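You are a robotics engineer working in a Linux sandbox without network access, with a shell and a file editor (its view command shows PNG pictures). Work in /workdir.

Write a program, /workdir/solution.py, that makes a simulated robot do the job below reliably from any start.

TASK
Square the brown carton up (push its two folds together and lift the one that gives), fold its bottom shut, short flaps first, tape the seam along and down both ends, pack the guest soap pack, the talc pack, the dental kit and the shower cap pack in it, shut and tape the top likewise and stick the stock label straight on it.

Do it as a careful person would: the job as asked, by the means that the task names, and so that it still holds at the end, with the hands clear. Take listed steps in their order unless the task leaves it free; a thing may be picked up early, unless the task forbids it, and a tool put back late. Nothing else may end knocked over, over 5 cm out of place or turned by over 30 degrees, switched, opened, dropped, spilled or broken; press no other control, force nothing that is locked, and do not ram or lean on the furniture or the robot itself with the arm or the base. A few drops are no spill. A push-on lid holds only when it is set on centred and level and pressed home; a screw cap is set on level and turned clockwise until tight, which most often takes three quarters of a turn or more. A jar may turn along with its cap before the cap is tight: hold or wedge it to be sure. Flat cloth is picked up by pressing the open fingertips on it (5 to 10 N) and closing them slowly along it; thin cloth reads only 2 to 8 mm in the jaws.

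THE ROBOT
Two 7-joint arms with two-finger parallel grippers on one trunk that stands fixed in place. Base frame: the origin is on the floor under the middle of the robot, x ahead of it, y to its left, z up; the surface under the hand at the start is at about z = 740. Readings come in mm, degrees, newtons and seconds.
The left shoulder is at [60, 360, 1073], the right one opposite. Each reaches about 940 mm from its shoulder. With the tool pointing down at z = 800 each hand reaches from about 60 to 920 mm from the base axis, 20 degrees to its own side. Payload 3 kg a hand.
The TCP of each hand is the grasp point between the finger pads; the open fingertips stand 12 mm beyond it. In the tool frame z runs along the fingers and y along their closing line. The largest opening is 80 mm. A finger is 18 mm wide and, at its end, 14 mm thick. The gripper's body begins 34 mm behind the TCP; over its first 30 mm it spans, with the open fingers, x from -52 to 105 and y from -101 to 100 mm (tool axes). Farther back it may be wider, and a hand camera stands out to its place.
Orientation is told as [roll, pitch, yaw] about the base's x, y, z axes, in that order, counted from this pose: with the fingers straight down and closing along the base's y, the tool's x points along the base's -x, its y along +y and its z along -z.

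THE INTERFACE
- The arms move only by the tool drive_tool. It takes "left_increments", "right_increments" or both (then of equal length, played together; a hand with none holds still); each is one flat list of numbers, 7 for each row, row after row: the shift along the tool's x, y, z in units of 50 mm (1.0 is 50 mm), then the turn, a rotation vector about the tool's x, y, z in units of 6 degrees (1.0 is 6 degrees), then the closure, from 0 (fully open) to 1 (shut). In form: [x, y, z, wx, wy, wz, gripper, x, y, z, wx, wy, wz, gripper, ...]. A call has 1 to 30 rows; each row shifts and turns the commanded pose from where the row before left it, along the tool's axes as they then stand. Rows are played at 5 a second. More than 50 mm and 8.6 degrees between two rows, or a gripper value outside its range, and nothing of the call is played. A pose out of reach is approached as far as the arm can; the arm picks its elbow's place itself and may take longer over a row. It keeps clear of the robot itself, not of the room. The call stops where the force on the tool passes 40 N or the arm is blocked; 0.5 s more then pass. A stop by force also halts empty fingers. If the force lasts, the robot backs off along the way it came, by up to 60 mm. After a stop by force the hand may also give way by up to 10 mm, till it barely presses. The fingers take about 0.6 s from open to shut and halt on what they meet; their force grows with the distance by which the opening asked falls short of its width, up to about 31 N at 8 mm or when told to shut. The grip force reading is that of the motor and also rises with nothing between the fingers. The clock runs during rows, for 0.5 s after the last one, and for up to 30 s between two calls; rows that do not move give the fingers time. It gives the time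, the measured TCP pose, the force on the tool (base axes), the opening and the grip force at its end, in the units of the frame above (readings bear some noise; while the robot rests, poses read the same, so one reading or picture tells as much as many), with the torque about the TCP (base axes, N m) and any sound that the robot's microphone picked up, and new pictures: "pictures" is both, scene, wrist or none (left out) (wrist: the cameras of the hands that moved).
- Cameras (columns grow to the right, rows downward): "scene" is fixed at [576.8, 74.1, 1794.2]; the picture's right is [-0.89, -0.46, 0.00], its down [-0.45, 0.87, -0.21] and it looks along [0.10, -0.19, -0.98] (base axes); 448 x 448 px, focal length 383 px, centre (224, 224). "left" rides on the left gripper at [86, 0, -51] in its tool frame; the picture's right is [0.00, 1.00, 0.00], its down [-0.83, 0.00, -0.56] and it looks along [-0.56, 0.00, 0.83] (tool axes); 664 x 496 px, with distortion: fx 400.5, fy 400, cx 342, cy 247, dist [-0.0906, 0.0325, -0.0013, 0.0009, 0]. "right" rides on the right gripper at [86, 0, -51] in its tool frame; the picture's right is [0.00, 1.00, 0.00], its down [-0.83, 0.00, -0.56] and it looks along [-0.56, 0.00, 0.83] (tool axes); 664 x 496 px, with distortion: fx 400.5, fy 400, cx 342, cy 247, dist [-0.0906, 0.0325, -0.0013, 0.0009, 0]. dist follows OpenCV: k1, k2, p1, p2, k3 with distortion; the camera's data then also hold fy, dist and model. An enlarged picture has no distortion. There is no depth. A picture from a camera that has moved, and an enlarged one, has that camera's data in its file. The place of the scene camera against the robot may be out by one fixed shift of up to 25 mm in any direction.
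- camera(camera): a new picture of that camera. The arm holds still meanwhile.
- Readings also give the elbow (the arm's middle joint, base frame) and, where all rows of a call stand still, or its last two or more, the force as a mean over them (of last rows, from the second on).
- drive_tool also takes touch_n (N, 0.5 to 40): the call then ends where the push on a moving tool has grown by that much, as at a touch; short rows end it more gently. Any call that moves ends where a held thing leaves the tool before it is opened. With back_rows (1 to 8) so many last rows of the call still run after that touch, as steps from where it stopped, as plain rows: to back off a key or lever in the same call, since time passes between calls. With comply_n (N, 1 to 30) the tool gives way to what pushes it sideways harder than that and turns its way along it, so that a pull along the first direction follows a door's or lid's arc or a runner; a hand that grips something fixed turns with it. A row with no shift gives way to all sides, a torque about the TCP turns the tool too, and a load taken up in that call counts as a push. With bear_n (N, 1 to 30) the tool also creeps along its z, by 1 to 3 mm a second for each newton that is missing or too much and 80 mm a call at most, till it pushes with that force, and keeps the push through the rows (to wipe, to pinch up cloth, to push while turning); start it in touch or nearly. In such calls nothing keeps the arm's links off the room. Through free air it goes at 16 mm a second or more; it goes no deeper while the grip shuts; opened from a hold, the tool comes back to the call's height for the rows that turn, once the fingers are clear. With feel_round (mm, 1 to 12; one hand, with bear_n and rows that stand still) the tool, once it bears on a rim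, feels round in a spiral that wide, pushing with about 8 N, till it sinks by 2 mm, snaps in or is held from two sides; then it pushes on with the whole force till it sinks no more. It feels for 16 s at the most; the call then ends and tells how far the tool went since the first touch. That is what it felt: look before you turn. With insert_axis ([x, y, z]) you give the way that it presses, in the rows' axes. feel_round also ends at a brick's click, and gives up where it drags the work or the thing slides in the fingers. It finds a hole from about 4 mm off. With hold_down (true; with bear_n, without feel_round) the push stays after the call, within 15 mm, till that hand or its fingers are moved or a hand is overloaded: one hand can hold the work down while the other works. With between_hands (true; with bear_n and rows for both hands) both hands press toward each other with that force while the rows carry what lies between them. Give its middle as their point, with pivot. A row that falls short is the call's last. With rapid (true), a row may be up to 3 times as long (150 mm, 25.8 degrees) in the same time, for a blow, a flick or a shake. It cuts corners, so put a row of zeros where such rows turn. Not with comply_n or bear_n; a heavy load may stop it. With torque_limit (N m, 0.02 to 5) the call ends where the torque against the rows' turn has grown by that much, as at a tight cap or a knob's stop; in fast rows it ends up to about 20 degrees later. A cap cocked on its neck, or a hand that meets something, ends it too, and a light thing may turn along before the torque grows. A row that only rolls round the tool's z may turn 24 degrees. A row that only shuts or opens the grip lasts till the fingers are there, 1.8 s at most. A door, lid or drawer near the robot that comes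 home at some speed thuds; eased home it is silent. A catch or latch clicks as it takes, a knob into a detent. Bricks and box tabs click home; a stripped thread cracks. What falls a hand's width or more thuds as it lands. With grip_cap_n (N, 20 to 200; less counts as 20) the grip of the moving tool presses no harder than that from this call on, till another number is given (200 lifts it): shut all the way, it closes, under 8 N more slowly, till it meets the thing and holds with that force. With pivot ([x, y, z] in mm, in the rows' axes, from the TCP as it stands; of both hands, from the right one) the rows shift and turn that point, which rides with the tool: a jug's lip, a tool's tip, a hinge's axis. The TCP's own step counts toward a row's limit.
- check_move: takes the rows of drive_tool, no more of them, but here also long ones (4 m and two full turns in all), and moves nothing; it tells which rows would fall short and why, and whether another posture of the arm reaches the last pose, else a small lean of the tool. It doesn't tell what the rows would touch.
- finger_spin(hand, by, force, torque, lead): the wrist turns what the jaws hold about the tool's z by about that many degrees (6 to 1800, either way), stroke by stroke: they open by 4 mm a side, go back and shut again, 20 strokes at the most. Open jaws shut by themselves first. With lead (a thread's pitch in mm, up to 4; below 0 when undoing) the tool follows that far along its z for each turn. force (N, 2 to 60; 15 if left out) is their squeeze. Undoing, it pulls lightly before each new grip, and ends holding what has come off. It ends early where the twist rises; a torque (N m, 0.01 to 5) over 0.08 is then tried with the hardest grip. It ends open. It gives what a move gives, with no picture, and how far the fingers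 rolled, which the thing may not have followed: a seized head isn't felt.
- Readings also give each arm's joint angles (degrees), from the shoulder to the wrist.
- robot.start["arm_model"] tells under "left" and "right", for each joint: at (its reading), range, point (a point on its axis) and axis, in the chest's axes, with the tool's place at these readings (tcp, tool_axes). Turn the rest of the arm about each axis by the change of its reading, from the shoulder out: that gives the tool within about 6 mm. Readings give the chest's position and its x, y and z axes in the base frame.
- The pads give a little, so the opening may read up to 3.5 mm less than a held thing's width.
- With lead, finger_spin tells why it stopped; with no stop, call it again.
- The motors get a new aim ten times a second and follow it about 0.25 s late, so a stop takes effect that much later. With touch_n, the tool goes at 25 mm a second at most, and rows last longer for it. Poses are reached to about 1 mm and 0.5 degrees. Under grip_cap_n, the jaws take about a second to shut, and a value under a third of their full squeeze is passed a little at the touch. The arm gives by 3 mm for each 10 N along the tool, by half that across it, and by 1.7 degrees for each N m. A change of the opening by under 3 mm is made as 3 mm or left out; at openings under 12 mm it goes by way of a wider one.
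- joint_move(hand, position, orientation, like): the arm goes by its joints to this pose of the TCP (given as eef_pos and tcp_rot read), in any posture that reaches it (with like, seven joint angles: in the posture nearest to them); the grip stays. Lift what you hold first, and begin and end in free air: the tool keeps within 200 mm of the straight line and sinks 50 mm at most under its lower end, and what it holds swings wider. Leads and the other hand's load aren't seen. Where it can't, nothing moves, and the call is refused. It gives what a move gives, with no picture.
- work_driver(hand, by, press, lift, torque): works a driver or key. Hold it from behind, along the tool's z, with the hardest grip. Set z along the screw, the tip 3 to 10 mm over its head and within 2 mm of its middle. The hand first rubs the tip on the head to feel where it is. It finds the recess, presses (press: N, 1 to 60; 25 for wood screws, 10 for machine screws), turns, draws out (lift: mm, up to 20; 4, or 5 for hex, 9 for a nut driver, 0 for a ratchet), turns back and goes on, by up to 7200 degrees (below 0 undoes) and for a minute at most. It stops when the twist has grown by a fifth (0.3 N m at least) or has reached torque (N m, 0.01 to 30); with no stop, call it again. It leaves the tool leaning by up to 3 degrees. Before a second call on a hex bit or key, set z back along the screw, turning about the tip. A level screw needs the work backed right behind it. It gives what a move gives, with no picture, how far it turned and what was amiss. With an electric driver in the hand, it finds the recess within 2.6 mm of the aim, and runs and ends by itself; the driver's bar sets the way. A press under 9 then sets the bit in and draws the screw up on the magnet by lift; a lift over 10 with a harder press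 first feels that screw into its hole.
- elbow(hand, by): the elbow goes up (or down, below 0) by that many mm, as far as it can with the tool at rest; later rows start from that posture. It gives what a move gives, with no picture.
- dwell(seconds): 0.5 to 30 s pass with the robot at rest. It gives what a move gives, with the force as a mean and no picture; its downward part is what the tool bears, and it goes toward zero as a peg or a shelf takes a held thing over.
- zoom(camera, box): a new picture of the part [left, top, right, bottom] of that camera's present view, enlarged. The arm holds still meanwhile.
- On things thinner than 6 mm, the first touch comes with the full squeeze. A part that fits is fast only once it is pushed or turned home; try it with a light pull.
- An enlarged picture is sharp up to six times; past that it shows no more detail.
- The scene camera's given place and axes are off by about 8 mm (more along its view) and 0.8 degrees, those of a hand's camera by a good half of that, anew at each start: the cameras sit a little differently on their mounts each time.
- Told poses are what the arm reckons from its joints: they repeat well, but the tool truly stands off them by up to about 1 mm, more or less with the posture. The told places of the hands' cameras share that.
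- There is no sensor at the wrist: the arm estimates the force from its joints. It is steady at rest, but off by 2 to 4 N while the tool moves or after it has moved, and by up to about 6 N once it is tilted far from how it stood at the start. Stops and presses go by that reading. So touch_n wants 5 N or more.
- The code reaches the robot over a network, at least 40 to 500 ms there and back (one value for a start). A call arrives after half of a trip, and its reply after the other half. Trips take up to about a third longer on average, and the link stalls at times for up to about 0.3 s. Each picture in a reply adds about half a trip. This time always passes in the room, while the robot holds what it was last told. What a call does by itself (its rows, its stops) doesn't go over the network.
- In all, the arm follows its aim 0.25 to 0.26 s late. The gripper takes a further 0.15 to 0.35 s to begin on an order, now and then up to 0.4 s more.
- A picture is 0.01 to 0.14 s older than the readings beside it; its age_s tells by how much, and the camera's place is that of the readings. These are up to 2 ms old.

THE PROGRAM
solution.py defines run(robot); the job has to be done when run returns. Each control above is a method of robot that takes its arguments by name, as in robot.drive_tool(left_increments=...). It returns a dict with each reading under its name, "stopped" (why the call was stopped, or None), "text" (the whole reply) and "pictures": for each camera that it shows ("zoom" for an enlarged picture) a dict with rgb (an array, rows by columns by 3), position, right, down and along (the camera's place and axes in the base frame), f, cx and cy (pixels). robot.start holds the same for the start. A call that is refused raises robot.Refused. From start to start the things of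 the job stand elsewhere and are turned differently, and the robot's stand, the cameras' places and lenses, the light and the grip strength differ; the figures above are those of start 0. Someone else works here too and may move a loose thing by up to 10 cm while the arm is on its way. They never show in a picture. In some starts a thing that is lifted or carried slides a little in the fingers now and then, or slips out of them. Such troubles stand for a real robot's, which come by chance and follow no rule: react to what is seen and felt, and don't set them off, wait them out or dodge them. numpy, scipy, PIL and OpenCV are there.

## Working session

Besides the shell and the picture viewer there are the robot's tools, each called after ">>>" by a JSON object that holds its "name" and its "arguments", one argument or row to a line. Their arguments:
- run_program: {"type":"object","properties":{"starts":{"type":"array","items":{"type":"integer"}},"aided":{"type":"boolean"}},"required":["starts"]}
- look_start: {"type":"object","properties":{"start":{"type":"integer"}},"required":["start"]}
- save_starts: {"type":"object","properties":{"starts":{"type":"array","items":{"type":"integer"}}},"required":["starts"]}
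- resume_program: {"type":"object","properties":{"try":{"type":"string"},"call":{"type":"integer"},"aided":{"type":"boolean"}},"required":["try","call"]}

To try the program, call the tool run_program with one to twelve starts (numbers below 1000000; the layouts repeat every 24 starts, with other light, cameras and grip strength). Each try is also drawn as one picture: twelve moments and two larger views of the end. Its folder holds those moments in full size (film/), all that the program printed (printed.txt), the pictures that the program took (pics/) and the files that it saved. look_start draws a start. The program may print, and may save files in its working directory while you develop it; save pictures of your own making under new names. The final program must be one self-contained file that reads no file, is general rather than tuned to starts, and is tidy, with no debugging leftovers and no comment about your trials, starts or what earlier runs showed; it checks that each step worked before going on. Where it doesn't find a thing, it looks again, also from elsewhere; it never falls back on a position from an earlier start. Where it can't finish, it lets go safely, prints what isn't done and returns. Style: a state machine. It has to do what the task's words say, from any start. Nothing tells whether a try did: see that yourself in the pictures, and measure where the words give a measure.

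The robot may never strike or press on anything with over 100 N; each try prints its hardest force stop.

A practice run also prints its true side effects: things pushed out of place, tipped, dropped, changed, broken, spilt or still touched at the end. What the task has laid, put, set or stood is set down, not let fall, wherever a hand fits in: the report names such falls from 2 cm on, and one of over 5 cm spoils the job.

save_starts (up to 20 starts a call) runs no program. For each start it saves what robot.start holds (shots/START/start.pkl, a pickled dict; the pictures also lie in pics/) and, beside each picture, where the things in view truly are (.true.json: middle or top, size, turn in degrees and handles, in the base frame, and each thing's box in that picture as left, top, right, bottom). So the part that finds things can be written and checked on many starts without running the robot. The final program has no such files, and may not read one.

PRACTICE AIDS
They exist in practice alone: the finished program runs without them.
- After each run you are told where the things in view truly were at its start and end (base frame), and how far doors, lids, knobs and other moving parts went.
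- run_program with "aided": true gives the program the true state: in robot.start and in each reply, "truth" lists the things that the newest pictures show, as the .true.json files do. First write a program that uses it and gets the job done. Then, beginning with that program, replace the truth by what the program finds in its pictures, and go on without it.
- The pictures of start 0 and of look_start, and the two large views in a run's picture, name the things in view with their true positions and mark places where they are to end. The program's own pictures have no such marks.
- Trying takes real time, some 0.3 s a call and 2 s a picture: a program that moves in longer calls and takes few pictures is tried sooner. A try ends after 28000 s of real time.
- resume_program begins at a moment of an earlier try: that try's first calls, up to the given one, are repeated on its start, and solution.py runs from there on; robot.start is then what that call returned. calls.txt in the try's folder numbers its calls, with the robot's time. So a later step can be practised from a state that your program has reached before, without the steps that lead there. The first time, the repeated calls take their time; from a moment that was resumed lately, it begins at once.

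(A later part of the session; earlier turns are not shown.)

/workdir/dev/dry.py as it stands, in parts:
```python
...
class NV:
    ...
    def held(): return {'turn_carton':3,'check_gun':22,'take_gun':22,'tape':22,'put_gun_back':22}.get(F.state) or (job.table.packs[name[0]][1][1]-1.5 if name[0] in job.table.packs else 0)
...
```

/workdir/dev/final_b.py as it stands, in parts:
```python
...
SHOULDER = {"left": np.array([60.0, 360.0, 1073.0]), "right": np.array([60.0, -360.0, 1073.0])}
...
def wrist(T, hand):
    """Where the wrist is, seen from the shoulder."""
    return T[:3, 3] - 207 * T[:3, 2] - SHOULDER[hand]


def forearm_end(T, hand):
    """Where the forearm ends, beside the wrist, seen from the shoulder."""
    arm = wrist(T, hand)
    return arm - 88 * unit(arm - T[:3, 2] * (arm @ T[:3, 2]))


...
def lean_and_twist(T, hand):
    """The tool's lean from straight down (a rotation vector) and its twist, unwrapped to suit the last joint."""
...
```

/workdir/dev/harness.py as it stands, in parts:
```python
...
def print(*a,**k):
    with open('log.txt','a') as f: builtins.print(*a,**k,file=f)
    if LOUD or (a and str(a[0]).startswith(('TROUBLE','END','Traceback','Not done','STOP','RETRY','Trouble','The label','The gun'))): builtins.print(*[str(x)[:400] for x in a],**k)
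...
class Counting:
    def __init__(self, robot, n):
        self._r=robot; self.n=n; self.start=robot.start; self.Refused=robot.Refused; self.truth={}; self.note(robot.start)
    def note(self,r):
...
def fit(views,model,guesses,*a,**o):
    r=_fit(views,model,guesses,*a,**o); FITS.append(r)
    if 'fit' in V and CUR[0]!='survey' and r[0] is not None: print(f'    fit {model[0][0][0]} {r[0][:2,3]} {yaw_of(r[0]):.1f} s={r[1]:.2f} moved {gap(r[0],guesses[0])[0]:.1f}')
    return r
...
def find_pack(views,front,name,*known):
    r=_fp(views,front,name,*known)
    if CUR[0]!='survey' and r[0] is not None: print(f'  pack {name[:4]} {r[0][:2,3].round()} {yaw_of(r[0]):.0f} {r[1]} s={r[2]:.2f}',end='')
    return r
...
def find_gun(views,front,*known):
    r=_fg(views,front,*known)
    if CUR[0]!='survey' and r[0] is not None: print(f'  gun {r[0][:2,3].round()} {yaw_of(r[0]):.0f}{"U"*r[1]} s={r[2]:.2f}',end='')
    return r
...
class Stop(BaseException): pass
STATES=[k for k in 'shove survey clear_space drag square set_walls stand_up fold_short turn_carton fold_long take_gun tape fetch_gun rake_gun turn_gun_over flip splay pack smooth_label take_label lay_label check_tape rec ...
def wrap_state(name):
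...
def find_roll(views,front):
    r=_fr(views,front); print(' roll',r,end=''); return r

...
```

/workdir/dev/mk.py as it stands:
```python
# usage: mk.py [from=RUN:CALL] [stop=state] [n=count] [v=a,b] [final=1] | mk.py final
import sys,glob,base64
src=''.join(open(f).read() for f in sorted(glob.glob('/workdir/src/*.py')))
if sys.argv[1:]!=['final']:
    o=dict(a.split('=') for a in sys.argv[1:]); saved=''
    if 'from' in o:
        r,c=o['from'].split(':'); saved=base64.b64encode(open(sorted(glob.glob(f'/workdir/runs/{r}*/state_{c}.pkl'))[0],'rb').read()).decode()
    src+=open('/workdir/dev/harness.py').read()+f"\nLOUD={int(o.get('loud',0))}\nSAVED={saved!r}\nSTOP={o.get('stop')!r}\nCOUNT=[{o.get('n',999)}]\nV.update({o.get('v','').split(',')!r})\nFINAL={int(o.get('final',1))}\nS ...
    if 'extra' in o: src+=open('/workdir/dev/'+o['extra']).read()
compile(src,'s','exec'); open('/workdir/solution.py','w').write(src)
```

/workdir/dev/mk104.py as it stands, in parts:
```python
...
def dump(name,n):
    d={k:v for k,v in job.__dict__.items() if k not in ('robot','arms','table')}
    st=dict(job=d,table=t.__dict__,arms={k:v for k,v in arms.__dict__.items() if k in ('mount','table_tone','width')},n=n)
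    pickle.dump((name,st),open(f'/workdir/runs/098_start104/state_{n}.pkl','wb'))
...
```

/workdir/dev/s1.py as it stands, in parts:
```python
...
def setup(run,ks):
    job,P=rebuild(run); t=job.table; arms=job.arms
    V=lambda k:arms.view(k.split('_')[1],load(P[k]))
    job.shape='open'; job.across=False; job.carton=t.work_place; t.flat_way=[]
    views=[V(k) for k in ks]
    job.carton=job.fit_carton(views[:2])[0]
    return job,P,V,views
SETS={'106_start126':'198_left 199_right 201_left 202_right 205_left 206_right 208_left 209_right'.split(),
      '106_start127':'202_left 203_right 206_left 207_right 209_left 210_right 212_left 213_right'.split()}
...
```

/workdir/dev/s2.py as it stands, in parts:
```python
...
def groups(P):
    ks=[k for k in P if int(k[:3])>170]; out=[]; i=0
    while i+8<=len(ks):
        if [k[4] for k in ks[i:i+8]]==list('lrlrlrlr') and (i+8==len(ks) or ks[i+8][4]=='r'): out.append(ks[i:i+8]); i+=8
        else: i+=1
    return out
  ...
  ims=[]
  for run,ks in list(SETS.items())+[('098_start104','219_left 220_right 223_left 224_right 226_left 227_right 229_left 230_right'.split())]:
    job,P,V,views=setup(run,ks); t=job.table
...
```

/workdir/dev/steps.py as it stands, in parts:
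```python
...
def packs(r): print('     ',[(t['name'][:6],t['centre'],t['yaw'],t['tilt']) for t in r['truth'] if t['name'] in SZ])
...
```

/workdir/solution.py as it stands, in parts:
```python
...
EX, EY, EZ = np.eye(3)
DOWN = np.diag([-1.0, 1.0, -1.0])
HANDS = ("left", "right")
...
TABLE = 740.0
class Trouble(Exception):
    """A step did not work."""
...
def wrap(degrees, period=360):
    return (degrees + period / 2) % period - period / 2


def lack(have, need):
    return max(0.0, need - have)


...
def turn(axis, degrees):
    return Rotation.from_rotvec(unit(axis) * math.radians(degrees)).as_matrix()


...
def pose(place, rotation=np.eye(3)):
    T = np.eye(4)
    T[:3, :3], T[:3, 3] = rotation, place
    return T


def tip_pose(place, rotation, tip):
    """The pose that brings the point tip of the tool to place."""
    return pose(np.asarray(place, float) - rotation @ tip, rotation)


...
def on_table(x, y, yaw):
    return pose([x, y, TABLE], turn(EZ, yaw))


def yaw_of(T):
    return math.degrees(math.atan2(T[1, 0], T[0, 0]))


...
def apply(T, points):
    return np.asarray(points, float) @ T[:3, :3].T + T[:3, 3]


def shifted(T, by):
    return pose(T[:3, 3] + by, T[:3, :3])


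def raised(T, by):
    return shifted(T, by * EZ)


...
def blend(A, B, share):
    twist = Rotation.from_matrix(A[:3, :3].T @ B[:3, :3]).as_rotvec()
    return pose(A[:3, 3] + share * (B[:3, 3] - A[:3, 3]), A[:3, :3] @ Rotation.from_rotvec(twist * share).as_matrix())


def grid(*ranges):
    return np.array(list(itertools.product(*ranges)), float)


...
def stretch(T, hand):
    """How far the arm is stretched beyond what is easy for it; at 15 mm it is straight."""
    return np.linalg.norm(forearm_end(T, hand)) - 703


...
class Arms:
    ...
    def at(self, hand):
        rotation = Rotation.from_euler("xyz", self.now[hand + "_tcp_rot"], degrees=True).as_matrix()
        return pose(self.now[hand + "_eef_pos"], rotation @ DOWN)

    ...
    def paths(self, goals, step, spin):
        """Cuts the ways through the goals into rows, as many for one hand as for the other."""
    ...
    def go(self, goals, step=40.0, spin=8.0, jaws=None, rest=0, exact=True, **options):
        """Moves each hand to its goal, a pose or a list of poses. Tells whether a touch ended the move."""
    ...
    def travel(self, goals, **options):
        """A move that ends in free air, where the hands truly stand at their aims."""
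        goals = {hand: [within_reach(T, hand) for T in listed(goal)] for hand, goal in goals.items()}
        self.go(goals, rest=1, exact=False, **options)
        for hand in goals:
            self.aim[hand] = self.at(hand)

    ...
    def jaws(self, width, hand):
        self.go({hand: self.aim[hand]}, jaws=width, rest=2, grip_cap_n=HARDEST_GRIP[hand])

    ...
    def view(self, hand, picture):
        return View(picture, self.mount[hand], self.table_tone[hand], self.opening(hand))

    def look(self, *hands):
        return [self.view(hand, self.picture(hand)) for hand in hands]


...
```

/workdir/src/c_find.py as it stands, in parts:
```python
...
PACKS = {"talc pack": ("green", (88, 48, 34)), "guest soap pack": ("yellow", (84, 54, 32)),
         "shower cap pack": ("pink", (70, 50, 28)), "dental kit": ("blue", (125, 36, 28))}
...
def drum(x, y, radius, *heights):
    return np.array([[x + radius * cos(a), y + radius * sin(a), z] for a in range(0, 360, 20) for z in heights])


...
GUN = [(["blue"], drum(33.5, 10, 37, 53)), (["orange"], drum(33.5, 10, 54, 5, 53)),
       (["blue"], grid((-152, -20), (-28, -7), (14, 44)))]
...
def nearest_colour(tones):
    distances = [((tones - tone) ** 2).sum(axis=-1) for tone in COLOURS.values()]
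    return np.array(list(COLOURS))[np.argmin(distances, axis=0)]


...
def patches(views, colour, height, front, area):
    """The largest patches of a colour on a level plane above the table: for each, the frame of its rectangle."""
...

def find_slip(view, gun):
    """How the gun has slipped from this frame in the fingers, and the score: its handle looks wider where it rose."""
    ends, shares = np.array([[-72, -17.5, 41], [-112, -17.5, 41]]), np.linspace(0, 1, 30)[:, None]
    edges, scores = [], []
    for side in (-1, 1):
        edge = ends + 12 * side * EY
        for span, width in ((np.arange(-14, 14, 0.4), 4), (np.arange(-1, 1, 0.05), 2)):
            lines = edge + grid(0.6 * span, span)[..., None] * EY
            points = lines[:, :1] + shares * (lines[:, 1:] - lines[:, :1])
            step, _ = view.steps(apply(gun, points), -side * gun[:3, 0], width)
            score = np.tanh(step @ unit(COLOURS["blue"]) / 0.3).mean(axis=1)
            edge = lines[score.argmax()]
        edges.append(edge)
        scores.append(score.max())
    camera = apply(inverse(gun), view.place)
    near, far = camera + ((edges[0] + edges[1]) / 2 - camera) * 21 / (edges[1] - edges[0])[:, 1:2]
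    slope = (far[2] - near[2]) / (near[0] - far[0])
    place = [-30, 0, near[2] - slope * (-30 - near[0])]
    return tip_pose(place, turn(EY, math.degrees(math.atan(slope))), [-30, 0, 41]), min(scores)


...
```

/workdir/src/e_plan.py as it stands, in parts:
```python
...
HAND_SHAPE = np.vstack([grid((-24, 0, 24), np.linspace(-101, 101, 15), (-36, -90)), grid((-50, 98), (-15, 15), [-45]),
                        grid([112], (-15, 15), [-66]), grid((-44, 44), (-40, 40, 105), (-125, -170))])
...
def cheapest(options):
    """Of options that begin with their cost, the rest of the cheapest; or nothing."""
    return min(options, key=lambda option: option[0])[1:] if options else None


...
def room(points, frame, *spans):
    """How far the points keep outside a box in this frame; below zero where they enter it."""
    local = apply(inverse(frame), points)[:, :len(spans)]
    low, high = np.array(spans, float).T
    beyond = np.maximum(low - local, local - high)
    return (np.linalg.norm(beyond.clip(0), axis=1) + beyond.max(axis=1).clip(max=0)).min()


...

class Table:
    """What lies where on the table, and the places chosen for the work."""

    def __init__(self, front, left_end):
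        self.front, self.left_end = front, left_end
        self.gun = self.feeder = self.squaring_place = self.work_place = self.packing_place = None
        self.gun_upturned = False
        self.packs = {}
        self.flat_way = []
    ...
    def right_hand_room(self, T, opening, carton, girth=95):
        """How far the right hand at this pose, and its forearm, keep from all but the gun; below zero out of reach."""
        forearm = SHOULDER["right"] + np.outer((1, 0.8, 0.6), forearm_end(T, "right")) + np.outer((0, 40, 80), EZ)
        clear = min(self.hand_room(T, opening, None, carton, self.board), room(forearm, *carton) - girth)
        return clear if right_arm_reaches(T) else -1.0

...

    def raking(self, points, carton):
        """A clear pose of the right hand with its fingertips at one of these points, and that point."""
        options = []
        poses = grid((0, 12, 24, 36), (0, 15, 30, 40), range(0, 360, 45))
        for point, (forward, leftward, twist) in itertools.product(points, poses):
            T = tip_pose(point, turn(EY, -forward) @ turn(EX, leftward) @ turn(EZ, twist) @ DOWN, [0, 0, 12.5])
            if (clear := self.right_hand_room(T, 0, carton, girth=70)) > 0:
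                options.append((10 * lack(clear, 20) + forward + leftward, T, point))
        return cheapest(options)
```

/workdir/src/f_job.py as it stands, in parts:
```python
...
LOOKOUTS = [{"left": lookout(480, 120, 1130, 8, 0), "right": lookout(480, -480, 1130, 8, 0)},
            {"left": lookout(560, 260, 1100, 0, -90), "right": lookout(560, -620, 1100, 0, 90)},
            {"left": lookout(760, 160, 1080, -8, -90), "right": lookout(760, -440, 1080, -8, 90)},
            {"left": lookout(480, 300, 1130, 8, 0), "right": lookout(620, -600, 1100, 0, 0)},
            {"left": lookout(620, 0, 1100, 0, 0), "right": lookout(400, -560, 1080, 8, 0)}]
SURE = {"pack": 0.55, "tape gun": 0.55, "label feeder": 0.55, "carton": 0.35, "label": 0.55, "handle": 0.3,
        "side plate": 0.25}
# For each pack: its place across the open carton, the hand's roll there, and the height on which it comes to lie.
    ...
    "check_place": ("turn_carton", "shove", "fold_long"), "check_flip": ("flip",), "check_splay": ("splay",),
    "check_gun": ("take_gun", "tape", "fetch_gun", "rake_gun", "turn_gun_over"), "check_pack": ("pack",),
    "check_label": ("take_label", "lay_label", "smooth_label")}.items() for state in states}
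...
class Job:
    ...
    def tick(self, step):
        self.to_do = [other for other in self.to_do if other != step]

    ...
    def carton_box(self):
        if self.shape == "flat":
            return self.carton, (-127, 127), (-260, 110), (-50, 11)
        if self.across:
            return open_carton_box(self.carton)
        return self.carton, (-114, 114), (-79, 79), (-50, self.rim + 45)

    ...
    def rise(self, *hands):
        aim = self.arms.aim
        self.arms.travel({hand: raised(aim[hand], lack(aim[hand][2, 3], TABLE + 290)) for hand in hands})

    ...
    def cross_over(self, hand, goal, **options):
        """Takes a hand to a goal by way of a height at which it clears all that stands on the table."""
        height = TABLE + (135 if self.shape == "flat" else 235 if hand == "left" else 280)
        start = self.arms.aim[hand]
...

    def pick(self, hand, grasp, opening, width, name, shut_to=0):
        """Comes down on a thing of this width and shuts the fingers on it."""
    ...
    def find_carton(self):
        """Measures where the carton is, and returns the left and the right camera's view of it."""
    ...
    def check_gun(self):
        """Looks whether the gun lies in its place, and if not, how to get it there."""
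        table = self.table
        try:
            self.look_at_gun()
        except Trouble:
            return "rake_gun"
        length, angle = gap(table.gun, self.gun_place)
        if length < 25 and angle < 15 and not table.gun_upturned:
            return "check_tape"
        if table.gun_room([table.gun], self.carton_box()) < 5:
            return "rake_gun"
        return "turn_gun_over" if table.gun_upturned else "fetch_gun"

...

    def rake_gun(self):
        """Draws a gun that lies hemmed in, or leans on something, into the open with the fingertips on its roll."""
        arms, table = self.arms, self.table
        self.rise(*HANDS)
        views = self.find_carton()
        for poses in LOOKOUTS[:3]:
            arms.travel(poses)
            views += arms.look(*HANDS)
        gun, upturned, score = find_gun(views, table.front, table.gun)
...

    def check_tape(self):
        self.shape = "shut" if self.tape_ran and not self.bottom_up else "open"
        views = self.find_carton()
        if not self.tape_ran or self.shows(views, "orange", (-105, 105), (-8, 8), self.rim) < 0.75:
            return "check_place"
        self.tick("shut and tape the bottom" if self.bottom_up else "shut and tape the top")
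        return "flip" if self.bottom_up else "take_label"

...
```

View /workdir/dev/m1.png

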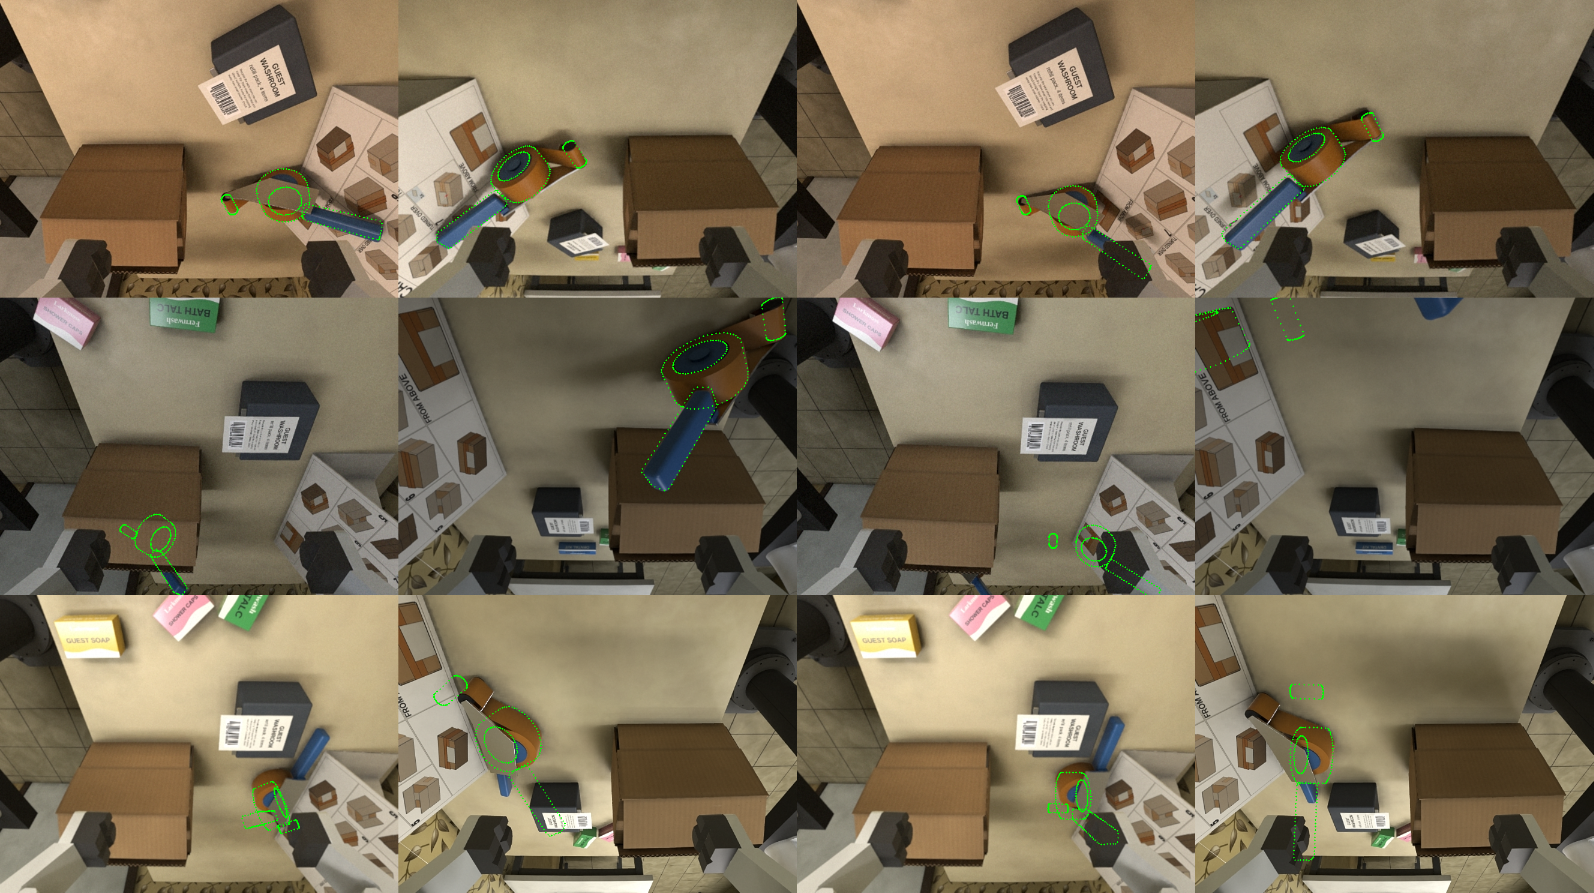

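```bash
cd /workdir; cp -r src dev/src_w17a; cp solution.py dev/final_c.py; python3 - <<'E'
import re
def sub(f,a,b):
    s=open(f).read(); assert s.count(a)==1,(f,a,s.count(a)); open(f,'w').write(s.replace(a,b))
sub('src/c_find.py','''def find_slip(view, gun):''','''def find_standing_gun(views, front):
    """For a gun that stands on the rim of its roll: the frame under the roll, how far its nose dips, and the score."""
    marks = {"blue": grid(range(-148, -45, 17), (-24, -11), (19, 39)), "orange": drum(33.5, 10, 48, 9, 49)[::3]}
    shifts = grid(range(-48, 49, 16), range(-48, 49, 16), range(0, 360, 10))
    frames = np.array([on_table(*roll[:2, 3] + (x, y), yaw)
                       for roll in patches(views, "orange", 65, front, 9000) for x, y, yaw in shifts])
    found = [(None, 0, 0.0)]
    for dip in range(20, 54, 4) if len(frames) else ():
        stance = tip_pose(54 * EZ, turn(EX, -90) @ turn(EZ, dip), [33.5, 10, 29])
        shares = np.zeros((len(views), len(frames)))
        for colour, points in marks.items():
            placed = apply(stance, points) @ frames[:, :3, :3].transpose(0, 2, 1) + frames[:, None, :3, 3]
            shares += [np.mean(seen & (nearest_colour(tones) == colour), axis=1)
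                       for tones, seen in (view.tones(placed) for view in views)]
        best = shares.sum(axis=0).argmax()
        showing = list(itertools.compress(views, shares[:, best] > 0.5))
        model = [(colours, apply(stance, corners)) for colours, corners in GUN[1:]]
        frame, score = fit(showing, model, [frames[best]], 18, 10)
        found.append((frame, dip, score if len(showing) > 1 else 0.0))
    return max(found, key=lambda option: option[-1])


def find_slip(view, gun):''')
sub('src/e_plan.py','''    def raking(self, points, carton):''','''    def tipping(self, foot, dip, place, carton):
        """For a standing gun: the way of the hand that takes it by the roll, brings it there and tips it over."""
        aside = on_table(*beside_carton(foot[:3, 3], carton), yaw_of(foot))
        options = []
        for lean, cant, twist, yaw in grid(dip + np.array((-20, -8, 4)), (0, -12, 12), (0, 180), range(0, 360, 45)):
            grip = tip_pose(54 * EZ, turn(EX, cant) @ turn(EY, lean) @ turn(EZ, twist) @ DOWN, 46 * EZ)
            goal = place @ pose([0, 0, 0], turn(EZ, yaw - dip))
            carry = [raised(T, 10) for T in [foot] + [blend(aside, goal, share) for share in np.linspace(0, 1, 10)]]
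            tilt = [goal @ tip_pose([0, -24, 2], turn(EX, angle - cant), -24 * EY) for angle in (0, 15, 30, 45)]
            way = [T @ grip for T in [foot] + carry + tilt]
            if (clear := min(self.right_hand_room(T, 0, carton, girth=70) for T in way)) > 0:
                options.append((10 * lack(clear, 10) + 5 * abs(cant) + 0.3 * abs(wrap(yaw)) + lean, way))
        return cheapest(options)

    def raking(self, points, carton):''')
sub('src/e_plan.py','''class Table:''','''def beside_carton(point, carton):
    """The nearest spot to a point that lies in the open to the right of the carton."""
    return np.minimum(point[:2], carton[0][:2, 3] + (230, -260))


class Table:''')
s=open('src/f_job.py').read()
a=s.index('    def rake_gun(self):'); b=s.index('    def check_tape(self):')
s=s[:a]+'''    def free_gun(self):
        """Gets a gun that lies hemmed in, stands on its roll or leans on something to lie flat in the open."""
        arms, table = self.arms, self.table
        self.rise(*HANDS)
        views = self.find_carton()
        for poses in LOOKOUTS:
            arms.travel(poses)
            views += arms.look(*HANDS)
        gun, upturned, lying = find_gun(views, table.front, table.gun)
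        foot, dip, standing = find_standing_gun(views, table.front)
        if lying > max(SURE["tape gun"], standing):
            self.rake_gun(apply(gun, drum(33.5, -10 if upturned else 10, 34, 50)))
        elif standing > SURE["standing gun"] and (steps := table.tipping(foot, dip, self.gun_place, self.carton_box())):
            self.tip_gun(*steps)
        else:
            self.rake_gun(find_roll(views, table.front), bear_n=9)
        self.rise("right")
        table.gun = on_table(*arms.aim["right"][:2, 3], -90)
        return "check_gun"

    def tip_gun(self, way):
        """Takes the standing gun across its roll, tips it over in the open and lets it slide off the lower finger."""
        arms = self.arms
        self.cross_over("right", raised(way[0], 90), jaws=80)
        self.pick("right", way[0], 80, 55, "gun's roll")
        del self.held["right"]
        arms.go({"right": way[1:]}, step=15, spin=5)
        arms.jaws(80, "right")
        arms.travel({"right": way[-1] @ pose(-70 * EZ)}, step=5)

    def rake_gun(self, points, **bearing):
        """Draws the gun into the open with the fingertips on one of these points of its roll."""
        arms, table = self.arms, self.table
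        steps = table.raking(points, self.carton_box())
        if steps is None:
            raise Trouble("the gun's roll is out of sight or out of reach")
        touch, roll = steps
        self.cross_over("right", raised(touch, 60), jaws=0)
        if not arms.go({"right": raised(touch, TABLE + 10 - roll[2])}, step=5, touch_n=8):
            raise Trouble("the fingers have missed the gun's roll")
        arms.go({"right": raised(arms.aim["right"], -4)})
        spots = [beside_carton(roll, self.carton_box()),
                 (table.front + 130, max(-700, min(roll[1] - 120, self.carton[1, 3] - 400)))]
        way = [shifted(arms.aim["right"], (x - roll[0], y - roll[1], 0)) for x, y in spots]
        for T in arms.paths({"right": way}, 40, 8)["right"][1:]:
            arms.go({"right": T}, step=10, exact=False, **bearing)
            if arms.at("right")[2, 3] < TABLE + 45:
                break
        arms.aim["right"] = arms.at("right")

'''+s[b:]
s=s.replace('return "rake_gun"','return "free_gun"').replace('"fetch_gun", "rake_gun"','"fetch_gun", "free_gun"')
s=s.replace('''        "side plate": 0.25}''','''        "side plate": 0.25, "standing gun": 0.5}''')
open('src/f_job.py','w').write(s)
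sub('dev/harness.py','fetch_gun rake_gun','fetch_gun free_gun')
open('dev/harness.py','a').write('''
_fsg=find_standing_gun
def find_standing_gun(views,front):
    r=_fsg(views,front); print(' standing',None if r[0] is None else (r[0][:2,3].round(),round(yaw_of(r[0]))),r[1:],end=''); return r
''')
E
cd dev; cat > s3.py <<'E'
from s1 import *
import s2
import off
np.set_printoptions(precision=1,suppress=True,linewidth=200)
for run,ks in list(SETS.items())+[('098_start104','219_left 220_right 223_left 224_right 226_left 227_right 229_left 230_right'.split())]:
    job,P,V,views=setup(run,ks); t=job.table; K=list(P)
    G=s2.groups(P)
    for n,ks in enumerate([G[0],G[-1]]):
        i=K.index(ks[0]); ks=ks+K[i-2:i]
        views=[V(k) for k in ks]; t0=time.time()
        f,d,s=off.find_standing_gun(views,t.front); print(run,ks[0],f[:2,3],yaw_of(f),d,round(s,2),'flat',find_gun(views,t.front)[1:],round(time.time()-t0,1))
        if s>0.5:
            t0=time.time(); st=t.tipping(f,d,job.gun_place,job.carton_box())
            if not st: print('  no way'); continue
            way,=st
            print('  ',round(time.time()-t0,1),[round(t.right_hand_room(T,0,job.carton_box(),70)) for T in way])
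            for T in (way[0],way[2],way[-4],way[-1]): print('     ',T[:3,3],T[:3,2]*100,T[:3,0]*100,round(stretch(T,'right')))
E
python3 s3.py
```

```text
106_start126 198_left [ 933.4 -173.2] -158.16986833327746 36 0.65 flat (True, np.float64(0.36003096237863574)) 16.2
  no way
106_start126 392_left [ 925.9 -227.5] -161.64682212279334 52 0.72 flat (False, 0.0) 17.2
  no way
106_start127 202_left [ 619.1 -391.7] -148.64596859287678 48 0.74 flat (True, np.float64(0.24746123389644606)) 20.0
   1.4 [70, 70, 90, 90, 90, 90, 90, 90, 90, 90, 90, 90, 82, 81, 63, 29]
      [ 600.6 -402.9  834.6] [ 40.1  24.4 -88.3] [-75.4 -45.9 -46.9] -309
      [ 600.6 -440.7  844.6] [ 40.1  24.4 -88.3] [-75.4 -45.9 -46.9] -304
      [ 721.9 -652.4  836.6] [ 29.   36.9 -88.3] [-54.6 -69.4 -46.9] -82
      [ 663.8 -606.8  825.9] [ 78.1  -1.7 -62.4] [-28.5 -89.9 -33.2] -230
106_start127 396_left [ 659.3 -565.4] -149.02795812383576 48 0.66 flat (True, np.float64(0.28624728458306936)) 7.9
   1.3 [80, 90, 90, 90, 90, 90, 90, 90, 90, 90, 90, 90, 82, 81, 63, 29]
      [ 640.7 -576.5  834.6] [ 40.3  24.2 -88.3] [-75.7 -45.4 -46.9] -218
      [ 640.7 -576.5  844.6] [ 40.3  24.2 -88.3] [-75.7 -45.4 -46.9] -220
      [ 721.9 -652.4  836.6] [ 29.   36.9 -88.3] [-54.6 -69.4 -46.9] -82
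      [ 663.8 -606.8  825.9] [ 78.1  -1.7 -62.4] [-28.5 -89.9 -33.2] -230
098_start104 219_left [ 906.5 -242.3] 74.55662776781375 40 0.38 flat (True, np.float64(0.662926883764079)) 11.9
098_start104 338_left [ 934.6 -210.3] -94.90082237936501 32 0.43 flat (True, np.float64(0.6677864628666396)) 15.4
```

```bash
cd /workdir/dev; cat > s4.py <<'E'
from s1 import *
np.set_printoptions(precision=1,suppress=True,linewidth=200)
run='106_start126'; job,P,V,views=setup(run,SETS[run]); t=job.table; carton=job.carton_box()
foot,dip=on_table(933.4,-173.2,-158.2),36
for lean,cant,twist in grid((16,28,40,52),(0,-12,-24,12,24),(0,180)):
    T=foot@tip_pose(54 * EZ, turn(EX, cant) @ turn(EY, lean) @ turn(EZ, twist) @ DOWN, 46 * EZ)
    pts=apply(T,np.vstack([HAND_SHAPE])); fg=apply(T,grid((-9,9),(-15,15),(12,-10)))
    forearm = SHOULDER["right"] + np.outer((1, 0.8, 0.6), forearm_end(T, "right")) + np.outer((0, 40, 80), EZ)
    arm=wrist(T,'right'); lj=lean_and_twist(T, "right")[1] - math.degrees(math.atan2(arm[1], arm[0]))
    print(lean,cant,twist,'stretch',round(stretch(T,'right')),'lj',round(lj),'hand-carton',round(room(pts,*carton)),'hand-board',round(room(pts,*t.board)),'fing-board',round(room(fg,*t.board)),'fore',round(room(forearm,*carton)-70),'tbl',round(pts[:,2].min()-740))
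E
python3 s4.py
```

```text
16.0 0.0 0.0 stretch 39 lj 191 hand-carton 103 hand-board -24 fing-board -1 fore 8 tbl 126
16.0 0.0 180.0 stretch 39 lj 11 hand-carton 75 hand-board -8 fing-board -1 fore 8 tbl 114
16.0 -12.0 0.0 stretch 49 lj 192 hand-carton 119 hand-board -35 fing-board -5 fore 24 tbl 104
16.0 -12.0 180.0 stretch 49 lj 12 hand-carton 81 hand-board -24 fing-board -5 fore 24 tbl 104
16.0 -24.0 0.0 stretch 61 lj 194 hand-carton 134 hand-board -46 fing-board -9 fore 48 tbl 79
16.0 -24.0 180.0 stretch 61 lj 14 hand-carton 87 hand-board -38 fing-board -9 fore 48 tbl 79
16.0 12.0 0.0 stretch 33 lj 189 hand-carton 86 hand-board -16 fing-board 3 fore -8 tbl 104
16.0 12.0 180.0 stretch 33 lj 9 hand-carton 61 hand-board 7 fing-board 3 fore -8 tbl 104
16.0 24.0 0.0 stretch 30 lj 187 hand-carton 71 hand-board -10 fing-board 6 fore -27 tbl 79
16.0 24.0 180.0 stretch 30 lj 7 hand-carton 55 hand-board 21 fing-board 6 fore -27 tbl 79
28.0 0.0 0.0 stretch 2 lj 191 hand-carton 64 hand-board 2 fing-board 5 fore -45 tbl 111
28.0 0.0 180.0 stretch 2 lj 11 hand-carton 39 hand-board 6 fing-board 5 fore -45 tbl 88
28.0 -12.0 0.0 stretch 10 lj 192 hand-carton 77 hand-board -9 fing-board 1 fore -25 tbl 93
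28.0 -12.0 180.0 stretch 10 lj 12 hand-carton 57 hand-board -9 fing-board 1 fore -25 tbl 84
28.0 -24.0 0.0 stretch 20 lj 192 hand-carton 94 hand-board -24 fing-board -3 fore 6 tbl 69
28.0 -24.0 180.0 stretch 20 lj 12 hand-carton 70 hand-board -24 fing-board -3 fore 6 tbl 69
28.0 12.0 0.0 stretch -3 lj 191 hand-carton 51 hand-board 11 fing-board 8 fore -60 tbl 93
28.0 12.0 180.0 stretch -3 lj 11 hand-carton 27 hand-board 21 fing-board 8 fore -60 tbl 84
28.0 24.0 0.0 stretch -6 lj 191 hand-carton 39 hand-board 18 fing-board 11 fore -72 tbl 69
28.0 24.0 180.0 stretch -6 lj 11 hand-carton 17 hand-board 35 fing-board 11 fore -72 tbl 69
40.0 0.0 0.0 stretch -23 lj 192 hand-carton 34 hand-board 17 fing-board 10 fore -68 tbl 92
40.0 0.0 180.0 stretch -23 lj 12 hand-carton 10 hand-board 17 fing-board 10 fore -68 tbl 61
40.0 -12.0 0.0 stretch -18 lj 191 hand-carton 45 hand-board 3 fing-board 6 fore -47 tbl 79
40.0 -12.0 180.0 stretch -18 lj 11 hand-carton 21 hand-board 3 fing-board 6 fore -47 tbl 57
40.0 -24.0 0.0 stretch -10 lj 189 hand-carton 61 hand-board -11 fing-board 2 fore -21 tbl 56
40.0 -24.0 180.0 stretch -10 lj 9 hand-carton 34 hand-board -11 fing-board 2 fore -21 tbl 54
40.0 12.0 0.0 stretch -27 lj 193 hand-carton 23 hand-board 32 fing-board 13 fore -85 tbl 79
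40.0 12.0 180.0 stretch -27 lj 13 hand-carton 0 hand-board 32 fing-board 13 fore -85 tbl 57
40.0 24.0 0.0 stretch -28 lj 195 hand-carton 14 hand-board 44 fing-board 16 fore -97 tbl 56
40.0 24.0 180.0 stretch -28 lj 15 hand-carton -8 hand-board 46 fing-board 16 fore -97 tbl 54
52.0 0.0 0.0 stretch -35 lj 192 hand-carton 11 hand-board 27 fing-board 13 fore -71 tbl 71
52.0 0.0 180.0 stretch -35 lj 12 hand-carton -13 hand-board 27 fing-board 13 fore -71 tbl 33
52.0 -12.0 0.0 stretch -33 lj 189 hand-carton 19 hand-board 13 fing-board 10 fore -59 tbl 64
52.0 -12.0 180.0 stretch -33 lj 9 hand-carton -5 hand-board 13 fing-board 10 fore -59 tbl 30
52.0 -24.0 0.0 stretch -29 lj 186 hand-carton 33 hand-board -1 fing-board 6 fore -41 tbl 42
52.0 -24.0 180.0 stretch -29 lj 6 hand-carton 5 hand-board -1 fing-board 6 fore -41 tbl 29
52.0 12.0 0.0 stretch -35 lj 196 hand-carton 4 hand-board 41 fing-board 16 fore -75 tbl 64
52.0 12.0 180.0 stretch -35 lj 16 hand-carton -20 hand-board 41 fing-board 16 fore -75 tbl 30
52.0 24.0 0.0 stretch -35 lj 199 hand-carton -3 hand-board 54 fing-board 19 fore -73 tbl 42
52.0 24.0 180.0 stretch -35 lj 19 hand-carton -25 hand-board 54 fing-board 19 fore -73 tbl 29
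```

```bash
cd /workdir; python3 - <<'E'
def sub(f,a,b):
    s=open(f).read(); assert s.count(a)==1,(f,a,s.count(a)); open(f,'w').write(s.replace(a,b))
sub('src/e_plan.py','''grid(dip + np.array((-20, -8, 4)), (0, -12, 12), (0, 180), range(0, 360, 45)):''','''grid(range(dip - 20, dip + 5, 6), (0, -7, -14, 10), (0, 180), range(0, 360, 45)):''')
sub('src/e_plan.py','''self.right_hand_room(T, 0, carton, girth=70) for T in way''','''self.right_hand_room(T, 0, carton, girth=60) for T in way''')
sub('src/f_job.py','''        foot, dip, standing = find_standing_gun(views, table.front)
''','''        foot, dip, standing = find_standing_gun(views, table.front)
        walls = *self.carton_box()[:3], (-50, self.rim)
''')
sub('src/f_job.py','''table.tipping(foot, dip, self.gun_place, self.carton_box())''','''table.tipping(foot, dip, self.gun_place, walls)''')
E
cd dev; cat > s5.py <<'E'
from s1 import *
np.set_printoptions(precision=1,suppress=True,linewidth=200)
for run,n,ft in (('106_start126',162,(on_table(933.4,-173.2,-158.2),36)),('106_start127',165,(on_table(619,-392,-148.6),48))):
    job,P,V,views=setup(run,SETS[run]); t=job.table; arms=job.arms
    job.tick("square the carton")
    t.packs={k:tuple(find_pack([views[2],views[4]],t.front,k)[:2]) for k in PACKS}
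    print({k:p[0][:2,3] for k,p in t.packs.items()})
    job.held={}; arms.width={'left':80,'right':80}; job.failed='tape'
    d={k:v for k,v in job.__dict__.items() if k not in ('robot','arms','table')}
    st=dict(job=d,table=t.__dict__,arms={k:v for k,v in arms.__dict__.items() if k in ('mount','table_tone','width')},n=n)
    pickle.dump(('free_gun',st),open(f'/workdir/runs/{run}/state_{n}.pkl','wb'))
    walls=*job.carton_box()[:3],(-50,job.rim); t0=time.time()
    way,=t.tipping(*ft,job.gun_place,walls)
    print('  ',round(time.time()-t0,1),[round(t.right_hand_room(T,0,walls,60)) for T in way])
    for T in (way[0],way[2],way[-4],way[-1]): print('     ',T[:3,3],T[:3,2]*100,T[:3,0]*100,round(stretch(T,'right')))
E
python3 s5.py; cd ..; python3 dev/mk.py from=106_start127:165 stop=check_tape v=free_gun
```

```text
{'talc pack': array([545. , 358.4]), 'guest soap pack': array([825.5, 280.4]), 'shower cap pack': array([692.8, 292.5]), 'dental kit': array([556.2, 238.2])}
   2.9 [2, 9, 90, 90, 90, 90, 90, 90, 90, 90, 90, 90, 82, 81, 63, 29]
      [ 913.3 -181.2  834.6] [ 43.6  17.4 -88.3] [-82.  -32.8 -46.9] 2
      [ 820.6 -420.4  844.6] [ 43.6  17.4 -88.3] [-82.  -32.8 -46.9] -101
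      [ 708.7 -517.7  836.6] [-10.9  45.7 -88.3] [ 20.6 -85.9 -46.9] -70
      [ 636.8 -534.9  825.9] [ 49.8  60.2 -62.4] [ 52.8 -78.1 -33.2] -216
{'talc pack': array([729.2, 175.4]), 'guest soap pack': array([631.1, 259.6]), 'shower cap pack': array([563.6, 162.3]), 'dental kit': array([850.2, 260.2])}
   2.9 [71, 71, 90, 90, 90, 90, 90, 90, 90, 90, 90, 90, 82, 81, 63, 29]
      [ 600.6 -403.3  834.6] [ 40.1  24.5 -88.3] [-75.4 -46.  -46.9] -309
      [ 600.6 -440.7  844.6] [ 40.1  24.5 -88.3] [-75.4 -46.  -46.9] -304
      [ 721.9 -652.4  836.6] [ 29.   36.9 -88.3] [-54.6 -69.4 -46.9] -82
      [ 663.8 -606.8  825.9] [ 78.1  -1.7 -62.4] [-28.5 -89.9 -33.2] -230
```

>>> {"name": "resume_program", "arguments": {
  "try": "106_start127",
  "call": 165
}}

```text
start 127: the program crashed; ended at 387 s after 5 calls; force stops 0; side effects: none; picture: runs/107_start127/film.png
truly, at the start (base frame, mm): brown carton middle [720.0, -225.0, 742.0], turned -90.0 degrees; guest soap pack middle [597.0, 54.0, 756.0], turned 110.0 degrees; brown carton inside top [675.0, -225.0, 818.0], turned -90.0 degrees; talc pack middle [730.0, 175.0, 757.0], turned 173.0 degrees; dental kit middle [731.0, -37.0, 754.0], turned 31.0 degrees; shower cap pack middle [564.0, 163.0, 754.0], turned -40.0 degrees; stock label middle [845.0, 0.0, 815.0], turned -90.0 degrees; brown carton front bottom flap middle [631.0, -225.0, 742.0], turned to 0.0 degrees (shut 90.0, open 0.0); brown carton back bottom flap middle [631.0, -375.0, 751.0], turned to 0.0 degrees (shut 90.0, open 0.0); brown carton left bottom flap middle [635.0, -190.0, 748.0], turned to 0.0 degrees (shut 90.0, open 0.0); brown carton right bottom flap middle [635.0, -410.0, 744.0], turned to -0.0 degrees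 (shut 90.0, open 0.0); brown carton back wall middle [720.0, -375.0, 751.0], turned to 178.0 degrees (shut 90.0, open 0.0); brown carton left wall middle [720.0, -190.0, 748.0], turned to 2.0 degrees (shut 90.0, open 0.0); label feeder middle [871.0, 0.0, 777.0], turned -90.0 degrees
truly, at the end (base frame, mm): brown carton middle [639.0, -91.0, 866.0], turned 178.0 degrees; guest soap pack middle [632.0, 260.0, 756.0], turned 59.0 degrees; brown carton inside top [637.0, -167.0, 911.0], turned 178.0 degrees; dental kit middle [851.0, 260.0, 754.0], turned 0.0 degrees; shower cap pack middle [564.0, 163.0, 754.0], turned -40.0 degrees; stock label middle [845.0, 0.0, 815.0], turned -90.0 degrees; brown carton front bottom flap middle [638.0, -121.0, 940.0], turned to 53.2 degrees (shut 90.0, open 0.0); brown carton back bottom flap middle [631.0, -213.0, 940.0], turned to 53.3 degrees (shut 90.0, open 0.0); brown carton back wall middle [630.0, -244.0, 866.0], turned to 91.6 degrees (shut 90.0, open 0.0); blue tape gun middle [632.0, -383.0, 827.0], turned -150.0 degrees; brown carton left bottom flap middle [708.0, -169.0, 914.0], turned to 88.3 degrees (shut 90.0, open 0.0); brown carton right bottom flap middle [561.0, -166.0, 914.0], turned to 88.4 degrees (shut 90.0, open 0.0); brown carton left wall middle [747.0, -171.0, 866.0], turned to 88.4 degrees (shut 90.0, open 0.0); brown carton right wall middle [523.0, -163.0, 866.0], turned to 88.4 degrees (shut 90.0, open 0.0); brown carton front top flap middle [639.0, -91.0, 778.0], turned to 0.9 degrees (shut 90.0, open 0.0); brown carton back top flap middle [630.0, -243.0, 778.0], turned to 1.0 degrees (shut 90.0, open 0.0)
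truly, parts that move: brown carton front bottom flap turns from 90 (shut) to 0 (open) degrees: 0 at the start, -0.1 to 90.3 on the way, 53.2 at the end; brown carton back bottom flap turns from 90 (shut) to 0 (open) degrees: 0 at the start, 0 to 90.3 on the way, 53.3 at the end; brown carton left bottom flap turns from 90 (shut) to 0 (open) degrees: 0 at the start, 0 to 141.5 on the way, 88.3 at the end; brown carton right bottom flap turns from 90 (shut) to 0 (open) degrees: -0 at the start, -0 to 145.7 on the way, 88.4 at the end; brown carton back wall turns from 90 (shut) to 0 (open) degrees: 178 at the start, 45 to 178 on the way, 91.6 at the end; brown carton left wall turns from 90 (shut) to 0 (open) degrees: 2 at the start, 2 to 135 on the way, 88.4 at the end; brown carton left top flap turns from 90 (shut) to 0 (open) degrees: 0 at the start, 0 to 1.2 on the way, 1.2 at the end; brown carton front top flap turns from 90 (shut) to 0 (open) degrees: 0 at the start, 0 to 1.3 on the way, 0.9 at the end
Traceback (most recent call last):
  File "solution.py", line 2095, in run
    try: job.run(name)
         ~~~~~~~^^^^^^
  File "solution.py", line 1025, in run
    state = getattr(self, state)()
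  File "solution.py", line 2080, in g
    r=f(self)
  File "solution.py", line 1822, in free_gun
    views = self.find_carton()
  File "solution.py", line 2060, in _vfc
    C=true_carton(self.robot); e=''
END 169 385.5
Traceback (most recent call last):
  File "solution.py", line 2101, in run
    if FINAL: job.robot.camera(camera='scene'); print(flaps(job.robot))
                                                      ~~~~~^^^^^^^^^^^
  File "solution.py", line 2019, in flaps
    T={t['name'].replace('brown carton ',''):t for t in getattr(robot,'last',[])}; s=''
                                                        ~~~~~~~^^^^^^^^^^^^^^^^^
TypeError: 'function' object is not iterable
```

```bash
cd /workdir; sed -i 's/self.truth={}; self.note(robot.start)/self.truth={}; self.last=[]; self.note(robot.start)/' dev/harness.py; python3 dev/mk.py from=106_start127:165 stop=check_tape v=free_gun
```

```text
(no output)
```

>>> {"name": "resume_program", "arguments": {
  "try": "106_start127",
  "call": 165
}}

```text
start 127: the program ran to its end; ended at 476 s after 42 calls; force stops 0; side effects: none; picture: runs/108_start127/film.png
truly, at the start (base frame, mm): brown carton middle [720.0, -225.0, 742.0], turned -90.0 degrees; guest soap pack middle [597.0, 54.0, 756.0], turned 110.0 degrees; brown carton inside top [675.0, -225.0, 818.0], turned -90.0 degrees; talc pack middle [730.0, 175.0, 757.0], turned 173.0 degrees; dental kit middle [731.0, -37.0, 754.0], turned 31.0 degrees; shower cap pack middle [564.0, 163.0, 754.0], turned -40.0 degrees; stock label middle [845.0, 0.0, 815.0], turned -90.0 degrees; brown carton front bottom flap middle [631.0, -225.0, 742.0], turned to 0.0 degrees (shut 90.0, open 0.0); brown carton back bottom flap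 middle [631.0, -375.0, 751.0], turned to 0.0 degrees (shut 90.0, open 0.0); brown carton left bottom flap middle [635.0, -190.0, 748.0], turned to 0.0 degrees (shut 90.0, open 0.0); brown carton right bottom flap middle [635.0, -410.0, 744.0], turned to -0.0 degrees (shut 90.0, open 0.0); brown carton back wall middle [720.0, -375.0, 751.0], turned to 178.0 degrees (shut 90.0, open 0.0); brown carton left wall middle [720.0, -190.0, 748.0], turned to 2.0 degrees (shut 90.0, open 0.0); label feeder middle [871.0, 0.0, 777.0], turned -90.0 degrees
truly, at the end (base frame, mm): brown carton middle [639.0, -91.0, 866.0], turned 178.0 degrees; guest soap pack middle [632.0, 260.0, 756.0], turned 59.0 degrees; brown carton inside top [637.0, -167.0, 911.0], turned 178.0 degrees; talc pack middle [730.0, 175.0, 757.0], turned 173.0 degrees; dental kit middle [851.0, 260.0, 754.0], turned 0.0 degrees; shower cap pack middle [564.0, 163.0, 754.0], turned -40.0 degrees; stock label middle [845.0, 0.0, 815.0], turned -90.0 degrees; brown carton front bottom flap middle [638.0, -121.0, 940.0], turned to 53.2 degrees (shut 90.0, open 0.0); blue tape gun middle [734.0, -636.0, 769.0], turned 10.0 degrees; brown carton right bottom flap middle [561.0, -166.0, 914.0], turned to 88.4 degrees (shut 90.0, open 0.0); brown carton left bottom flap middle [708.0, -169.0, 914.0], turned to 88.3 degrees (shut 90.0, open 0.0); brown carton back bottom flap middle [631.0, -213.0, 940.0], turned to 53.3 degrees (shut 90.0, open 0.0); brown carton front top flap middle [639.0, -91.0, 778.0], turned to 0.9 degrees (shut 90.0, open 0.0); brown carton back wall middle [630.0, -244.0, 866.0], turned to 91.6 degrees (shut 90.0, open 0.0); label feeder middle [871.0, 0.0, 777.0], turned -90.0 degrees
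truly, parts that move: brown carton front bottom flap turns from 90 (shut) to 0 (open) degrees: 0 at the start, 0 to 53.2 on the way, 53.2 at the end; brown carton back bottom flap turns from 90 (shut) to 0 (open) degrees: 0 at the start, 0 to 53.3 on the way, 53.3 at the end; brown carton left bottom flap turns from 90 (shut) to 0 (open) degrees: 0 at the start, 0 to 88.3 on the way, 88.3 at the end; brown carton right bottom flap turns from 90 (shut) to 0 (open) degrees: -0 at the start, -0 to 88.4 on the way, 88.4 at the end; brown carton back wall turns from 90 (shut) to 0 (open) degrees: 178 at the start, 91.6 to 178 on the way, 91.6 at the end; brown carton left wall turns from 90 (shut) to 0 (open) degrees: 2 at the start, 2 to 88.4 on the way, 88.4 at the end; brown carton right wall turns from 90 (shut) to 0 (open) degrees: 88.4 at the start, 88.4 to 88.4 on the way, 88.4 at the end; brown carton right top flap turns from 90 (shut) to 0 (open) degrees: -0 at the start, -0 to -0 on the way, -0 at the end
STOP at check_tape 206
END 206 475.6
```

```bash
cd /workdir; cat runs/108_start127/log.txt | cut -c1-230
```

```text
[free_gun 165]
    #166 L p=[ 543. -165. 1029.] e=[ 0.1  0.  -0.6] F=[-0.6  1.2 -0.7] o=79.9 R p=[ 400. -559. 1080.] e=[0.5 0.  0. ] F=[-2.1  2.5  1.2] o=79.9  
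    #167 L p=[ 649.   37. 1057.] e=[0.8 0.6 0.8] F=[-0.5 -0.9 -0.1] o=79.9 R p=[ 627. -375. 1056.] e=[ 0.7 -0.3  0.5] F=[-1.8  0.8  2. ] o=79.9    fits 0.43 0.43  C [ 637. -169.] -3 s=0.43 a=90  W=0 B[. . . .] T[. . . .] 

    #170 L p=[ 479.  120. 1130.] e=[-0.7 -0.3 -0.1] F=[ 0.5 -0.3 -0.3] o=79.9 R p=[ 478. -480. 1131.] e=[-1.5 -0.2  1.1] F=[-2.7  1.4  1.4] o=79.9  
    #173 L p=[ 560.  260. 1100.] e=[ 0.4 -0.2 -0.3] F=[ 0.  -1.4  0.1] o=79.9 R p=[ 561. -620. 1100.] e=[ 0.6 -0.3  0.2] F=[-0.9  0.8  0.5] o=79.9  
    #176 L p=[ 760.  160. 1079.] e=[ 0.   0.5 -0.9] F=[ 0.4  0.1 -0.3] o=79.9 R p=[ 760. -440. 1079.] e=[ 0.5  0.2 -0.6] F=[-1.9 -0.4  2.2] o=79.9  
    #179 L p=[ 480.  299. 1131.] e=[-0.1 -0.9  1.2] F=[-0.1 -1.2  0.8] o=79.9 R p=[ 620. -600. 1100.] e=[ 0.2 -0.2  0.5] F=[-1.8  0.8  1.3] o=79.9  
    #182 L p=[ 620.    0. 1101.] e=[0.3 0.  0.6] F=[ 0.   0.6 -0.1] o=79.9 R p=[ 400. -560. 1080.] e=[ 0.5 -0.3  0. ] F=[-0.4  0.7  1.3] o=79.9    gun [ 643. -364.] -140 s=0.15 standing (array([ 619., -391.]), -149) (48, np.float6
    #185 R p=[ 601. -401.  925.] e=[-0.   0.6  0.7] F=[-2.7 -0.1  2.3] o=79.9  
    #186 R p=[ 601. -401.  875.] e=[0.4 0.6 0.2] F=[-1.8  1.2  1.9] o=79.9  
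    #187 R p=[ 601. -402.  834.] e=[ 0.4  0.2 -0.2] F=[-2.3 -0.6  2.2] o=79.9  
    #188 R p=[ 601. -401.  834.] e=[ 0.1  0.3 -0.2] F=[-2.6 -0.1  1.8] o=54.0  
    #190 R p=[ 664. -607.  826.] e=[ 0.2 -0.2  0.5] F=[-2.3 -1.9 -2. ] o=54.0  
    #191 R p=[ 664. -608.  826.] e=[-0.1 -0.7 -0.1] F=[-3.  -2.4 -0.3] o=79.9  
    #192 R p=[ 609. -606.  870.] e=[-0.3  0.1  0.2] F=[-1.9 -0.5  0.5] o=79.9  
    #193 R p=[ 609. -607. 1030.] e=[ 0.6 -1.1  0.5] F=[-2.2 -0.4  2.2] o=79.9  [check_gun 193]  gun [ 657. -573.] -65 s=0.80[fetch_gun 195][check_gun 204]  gun [ 736. -635.] 9 s=0.83STOP at check_tape 206
END 206 475.6
W=0 B[. . . .] T[. . . .] 
```

```bash
cd /workdir; python3 dev/mk.py from=106_start126:162 stop=check_tape v=free_gun
```

```text
(no output)
```

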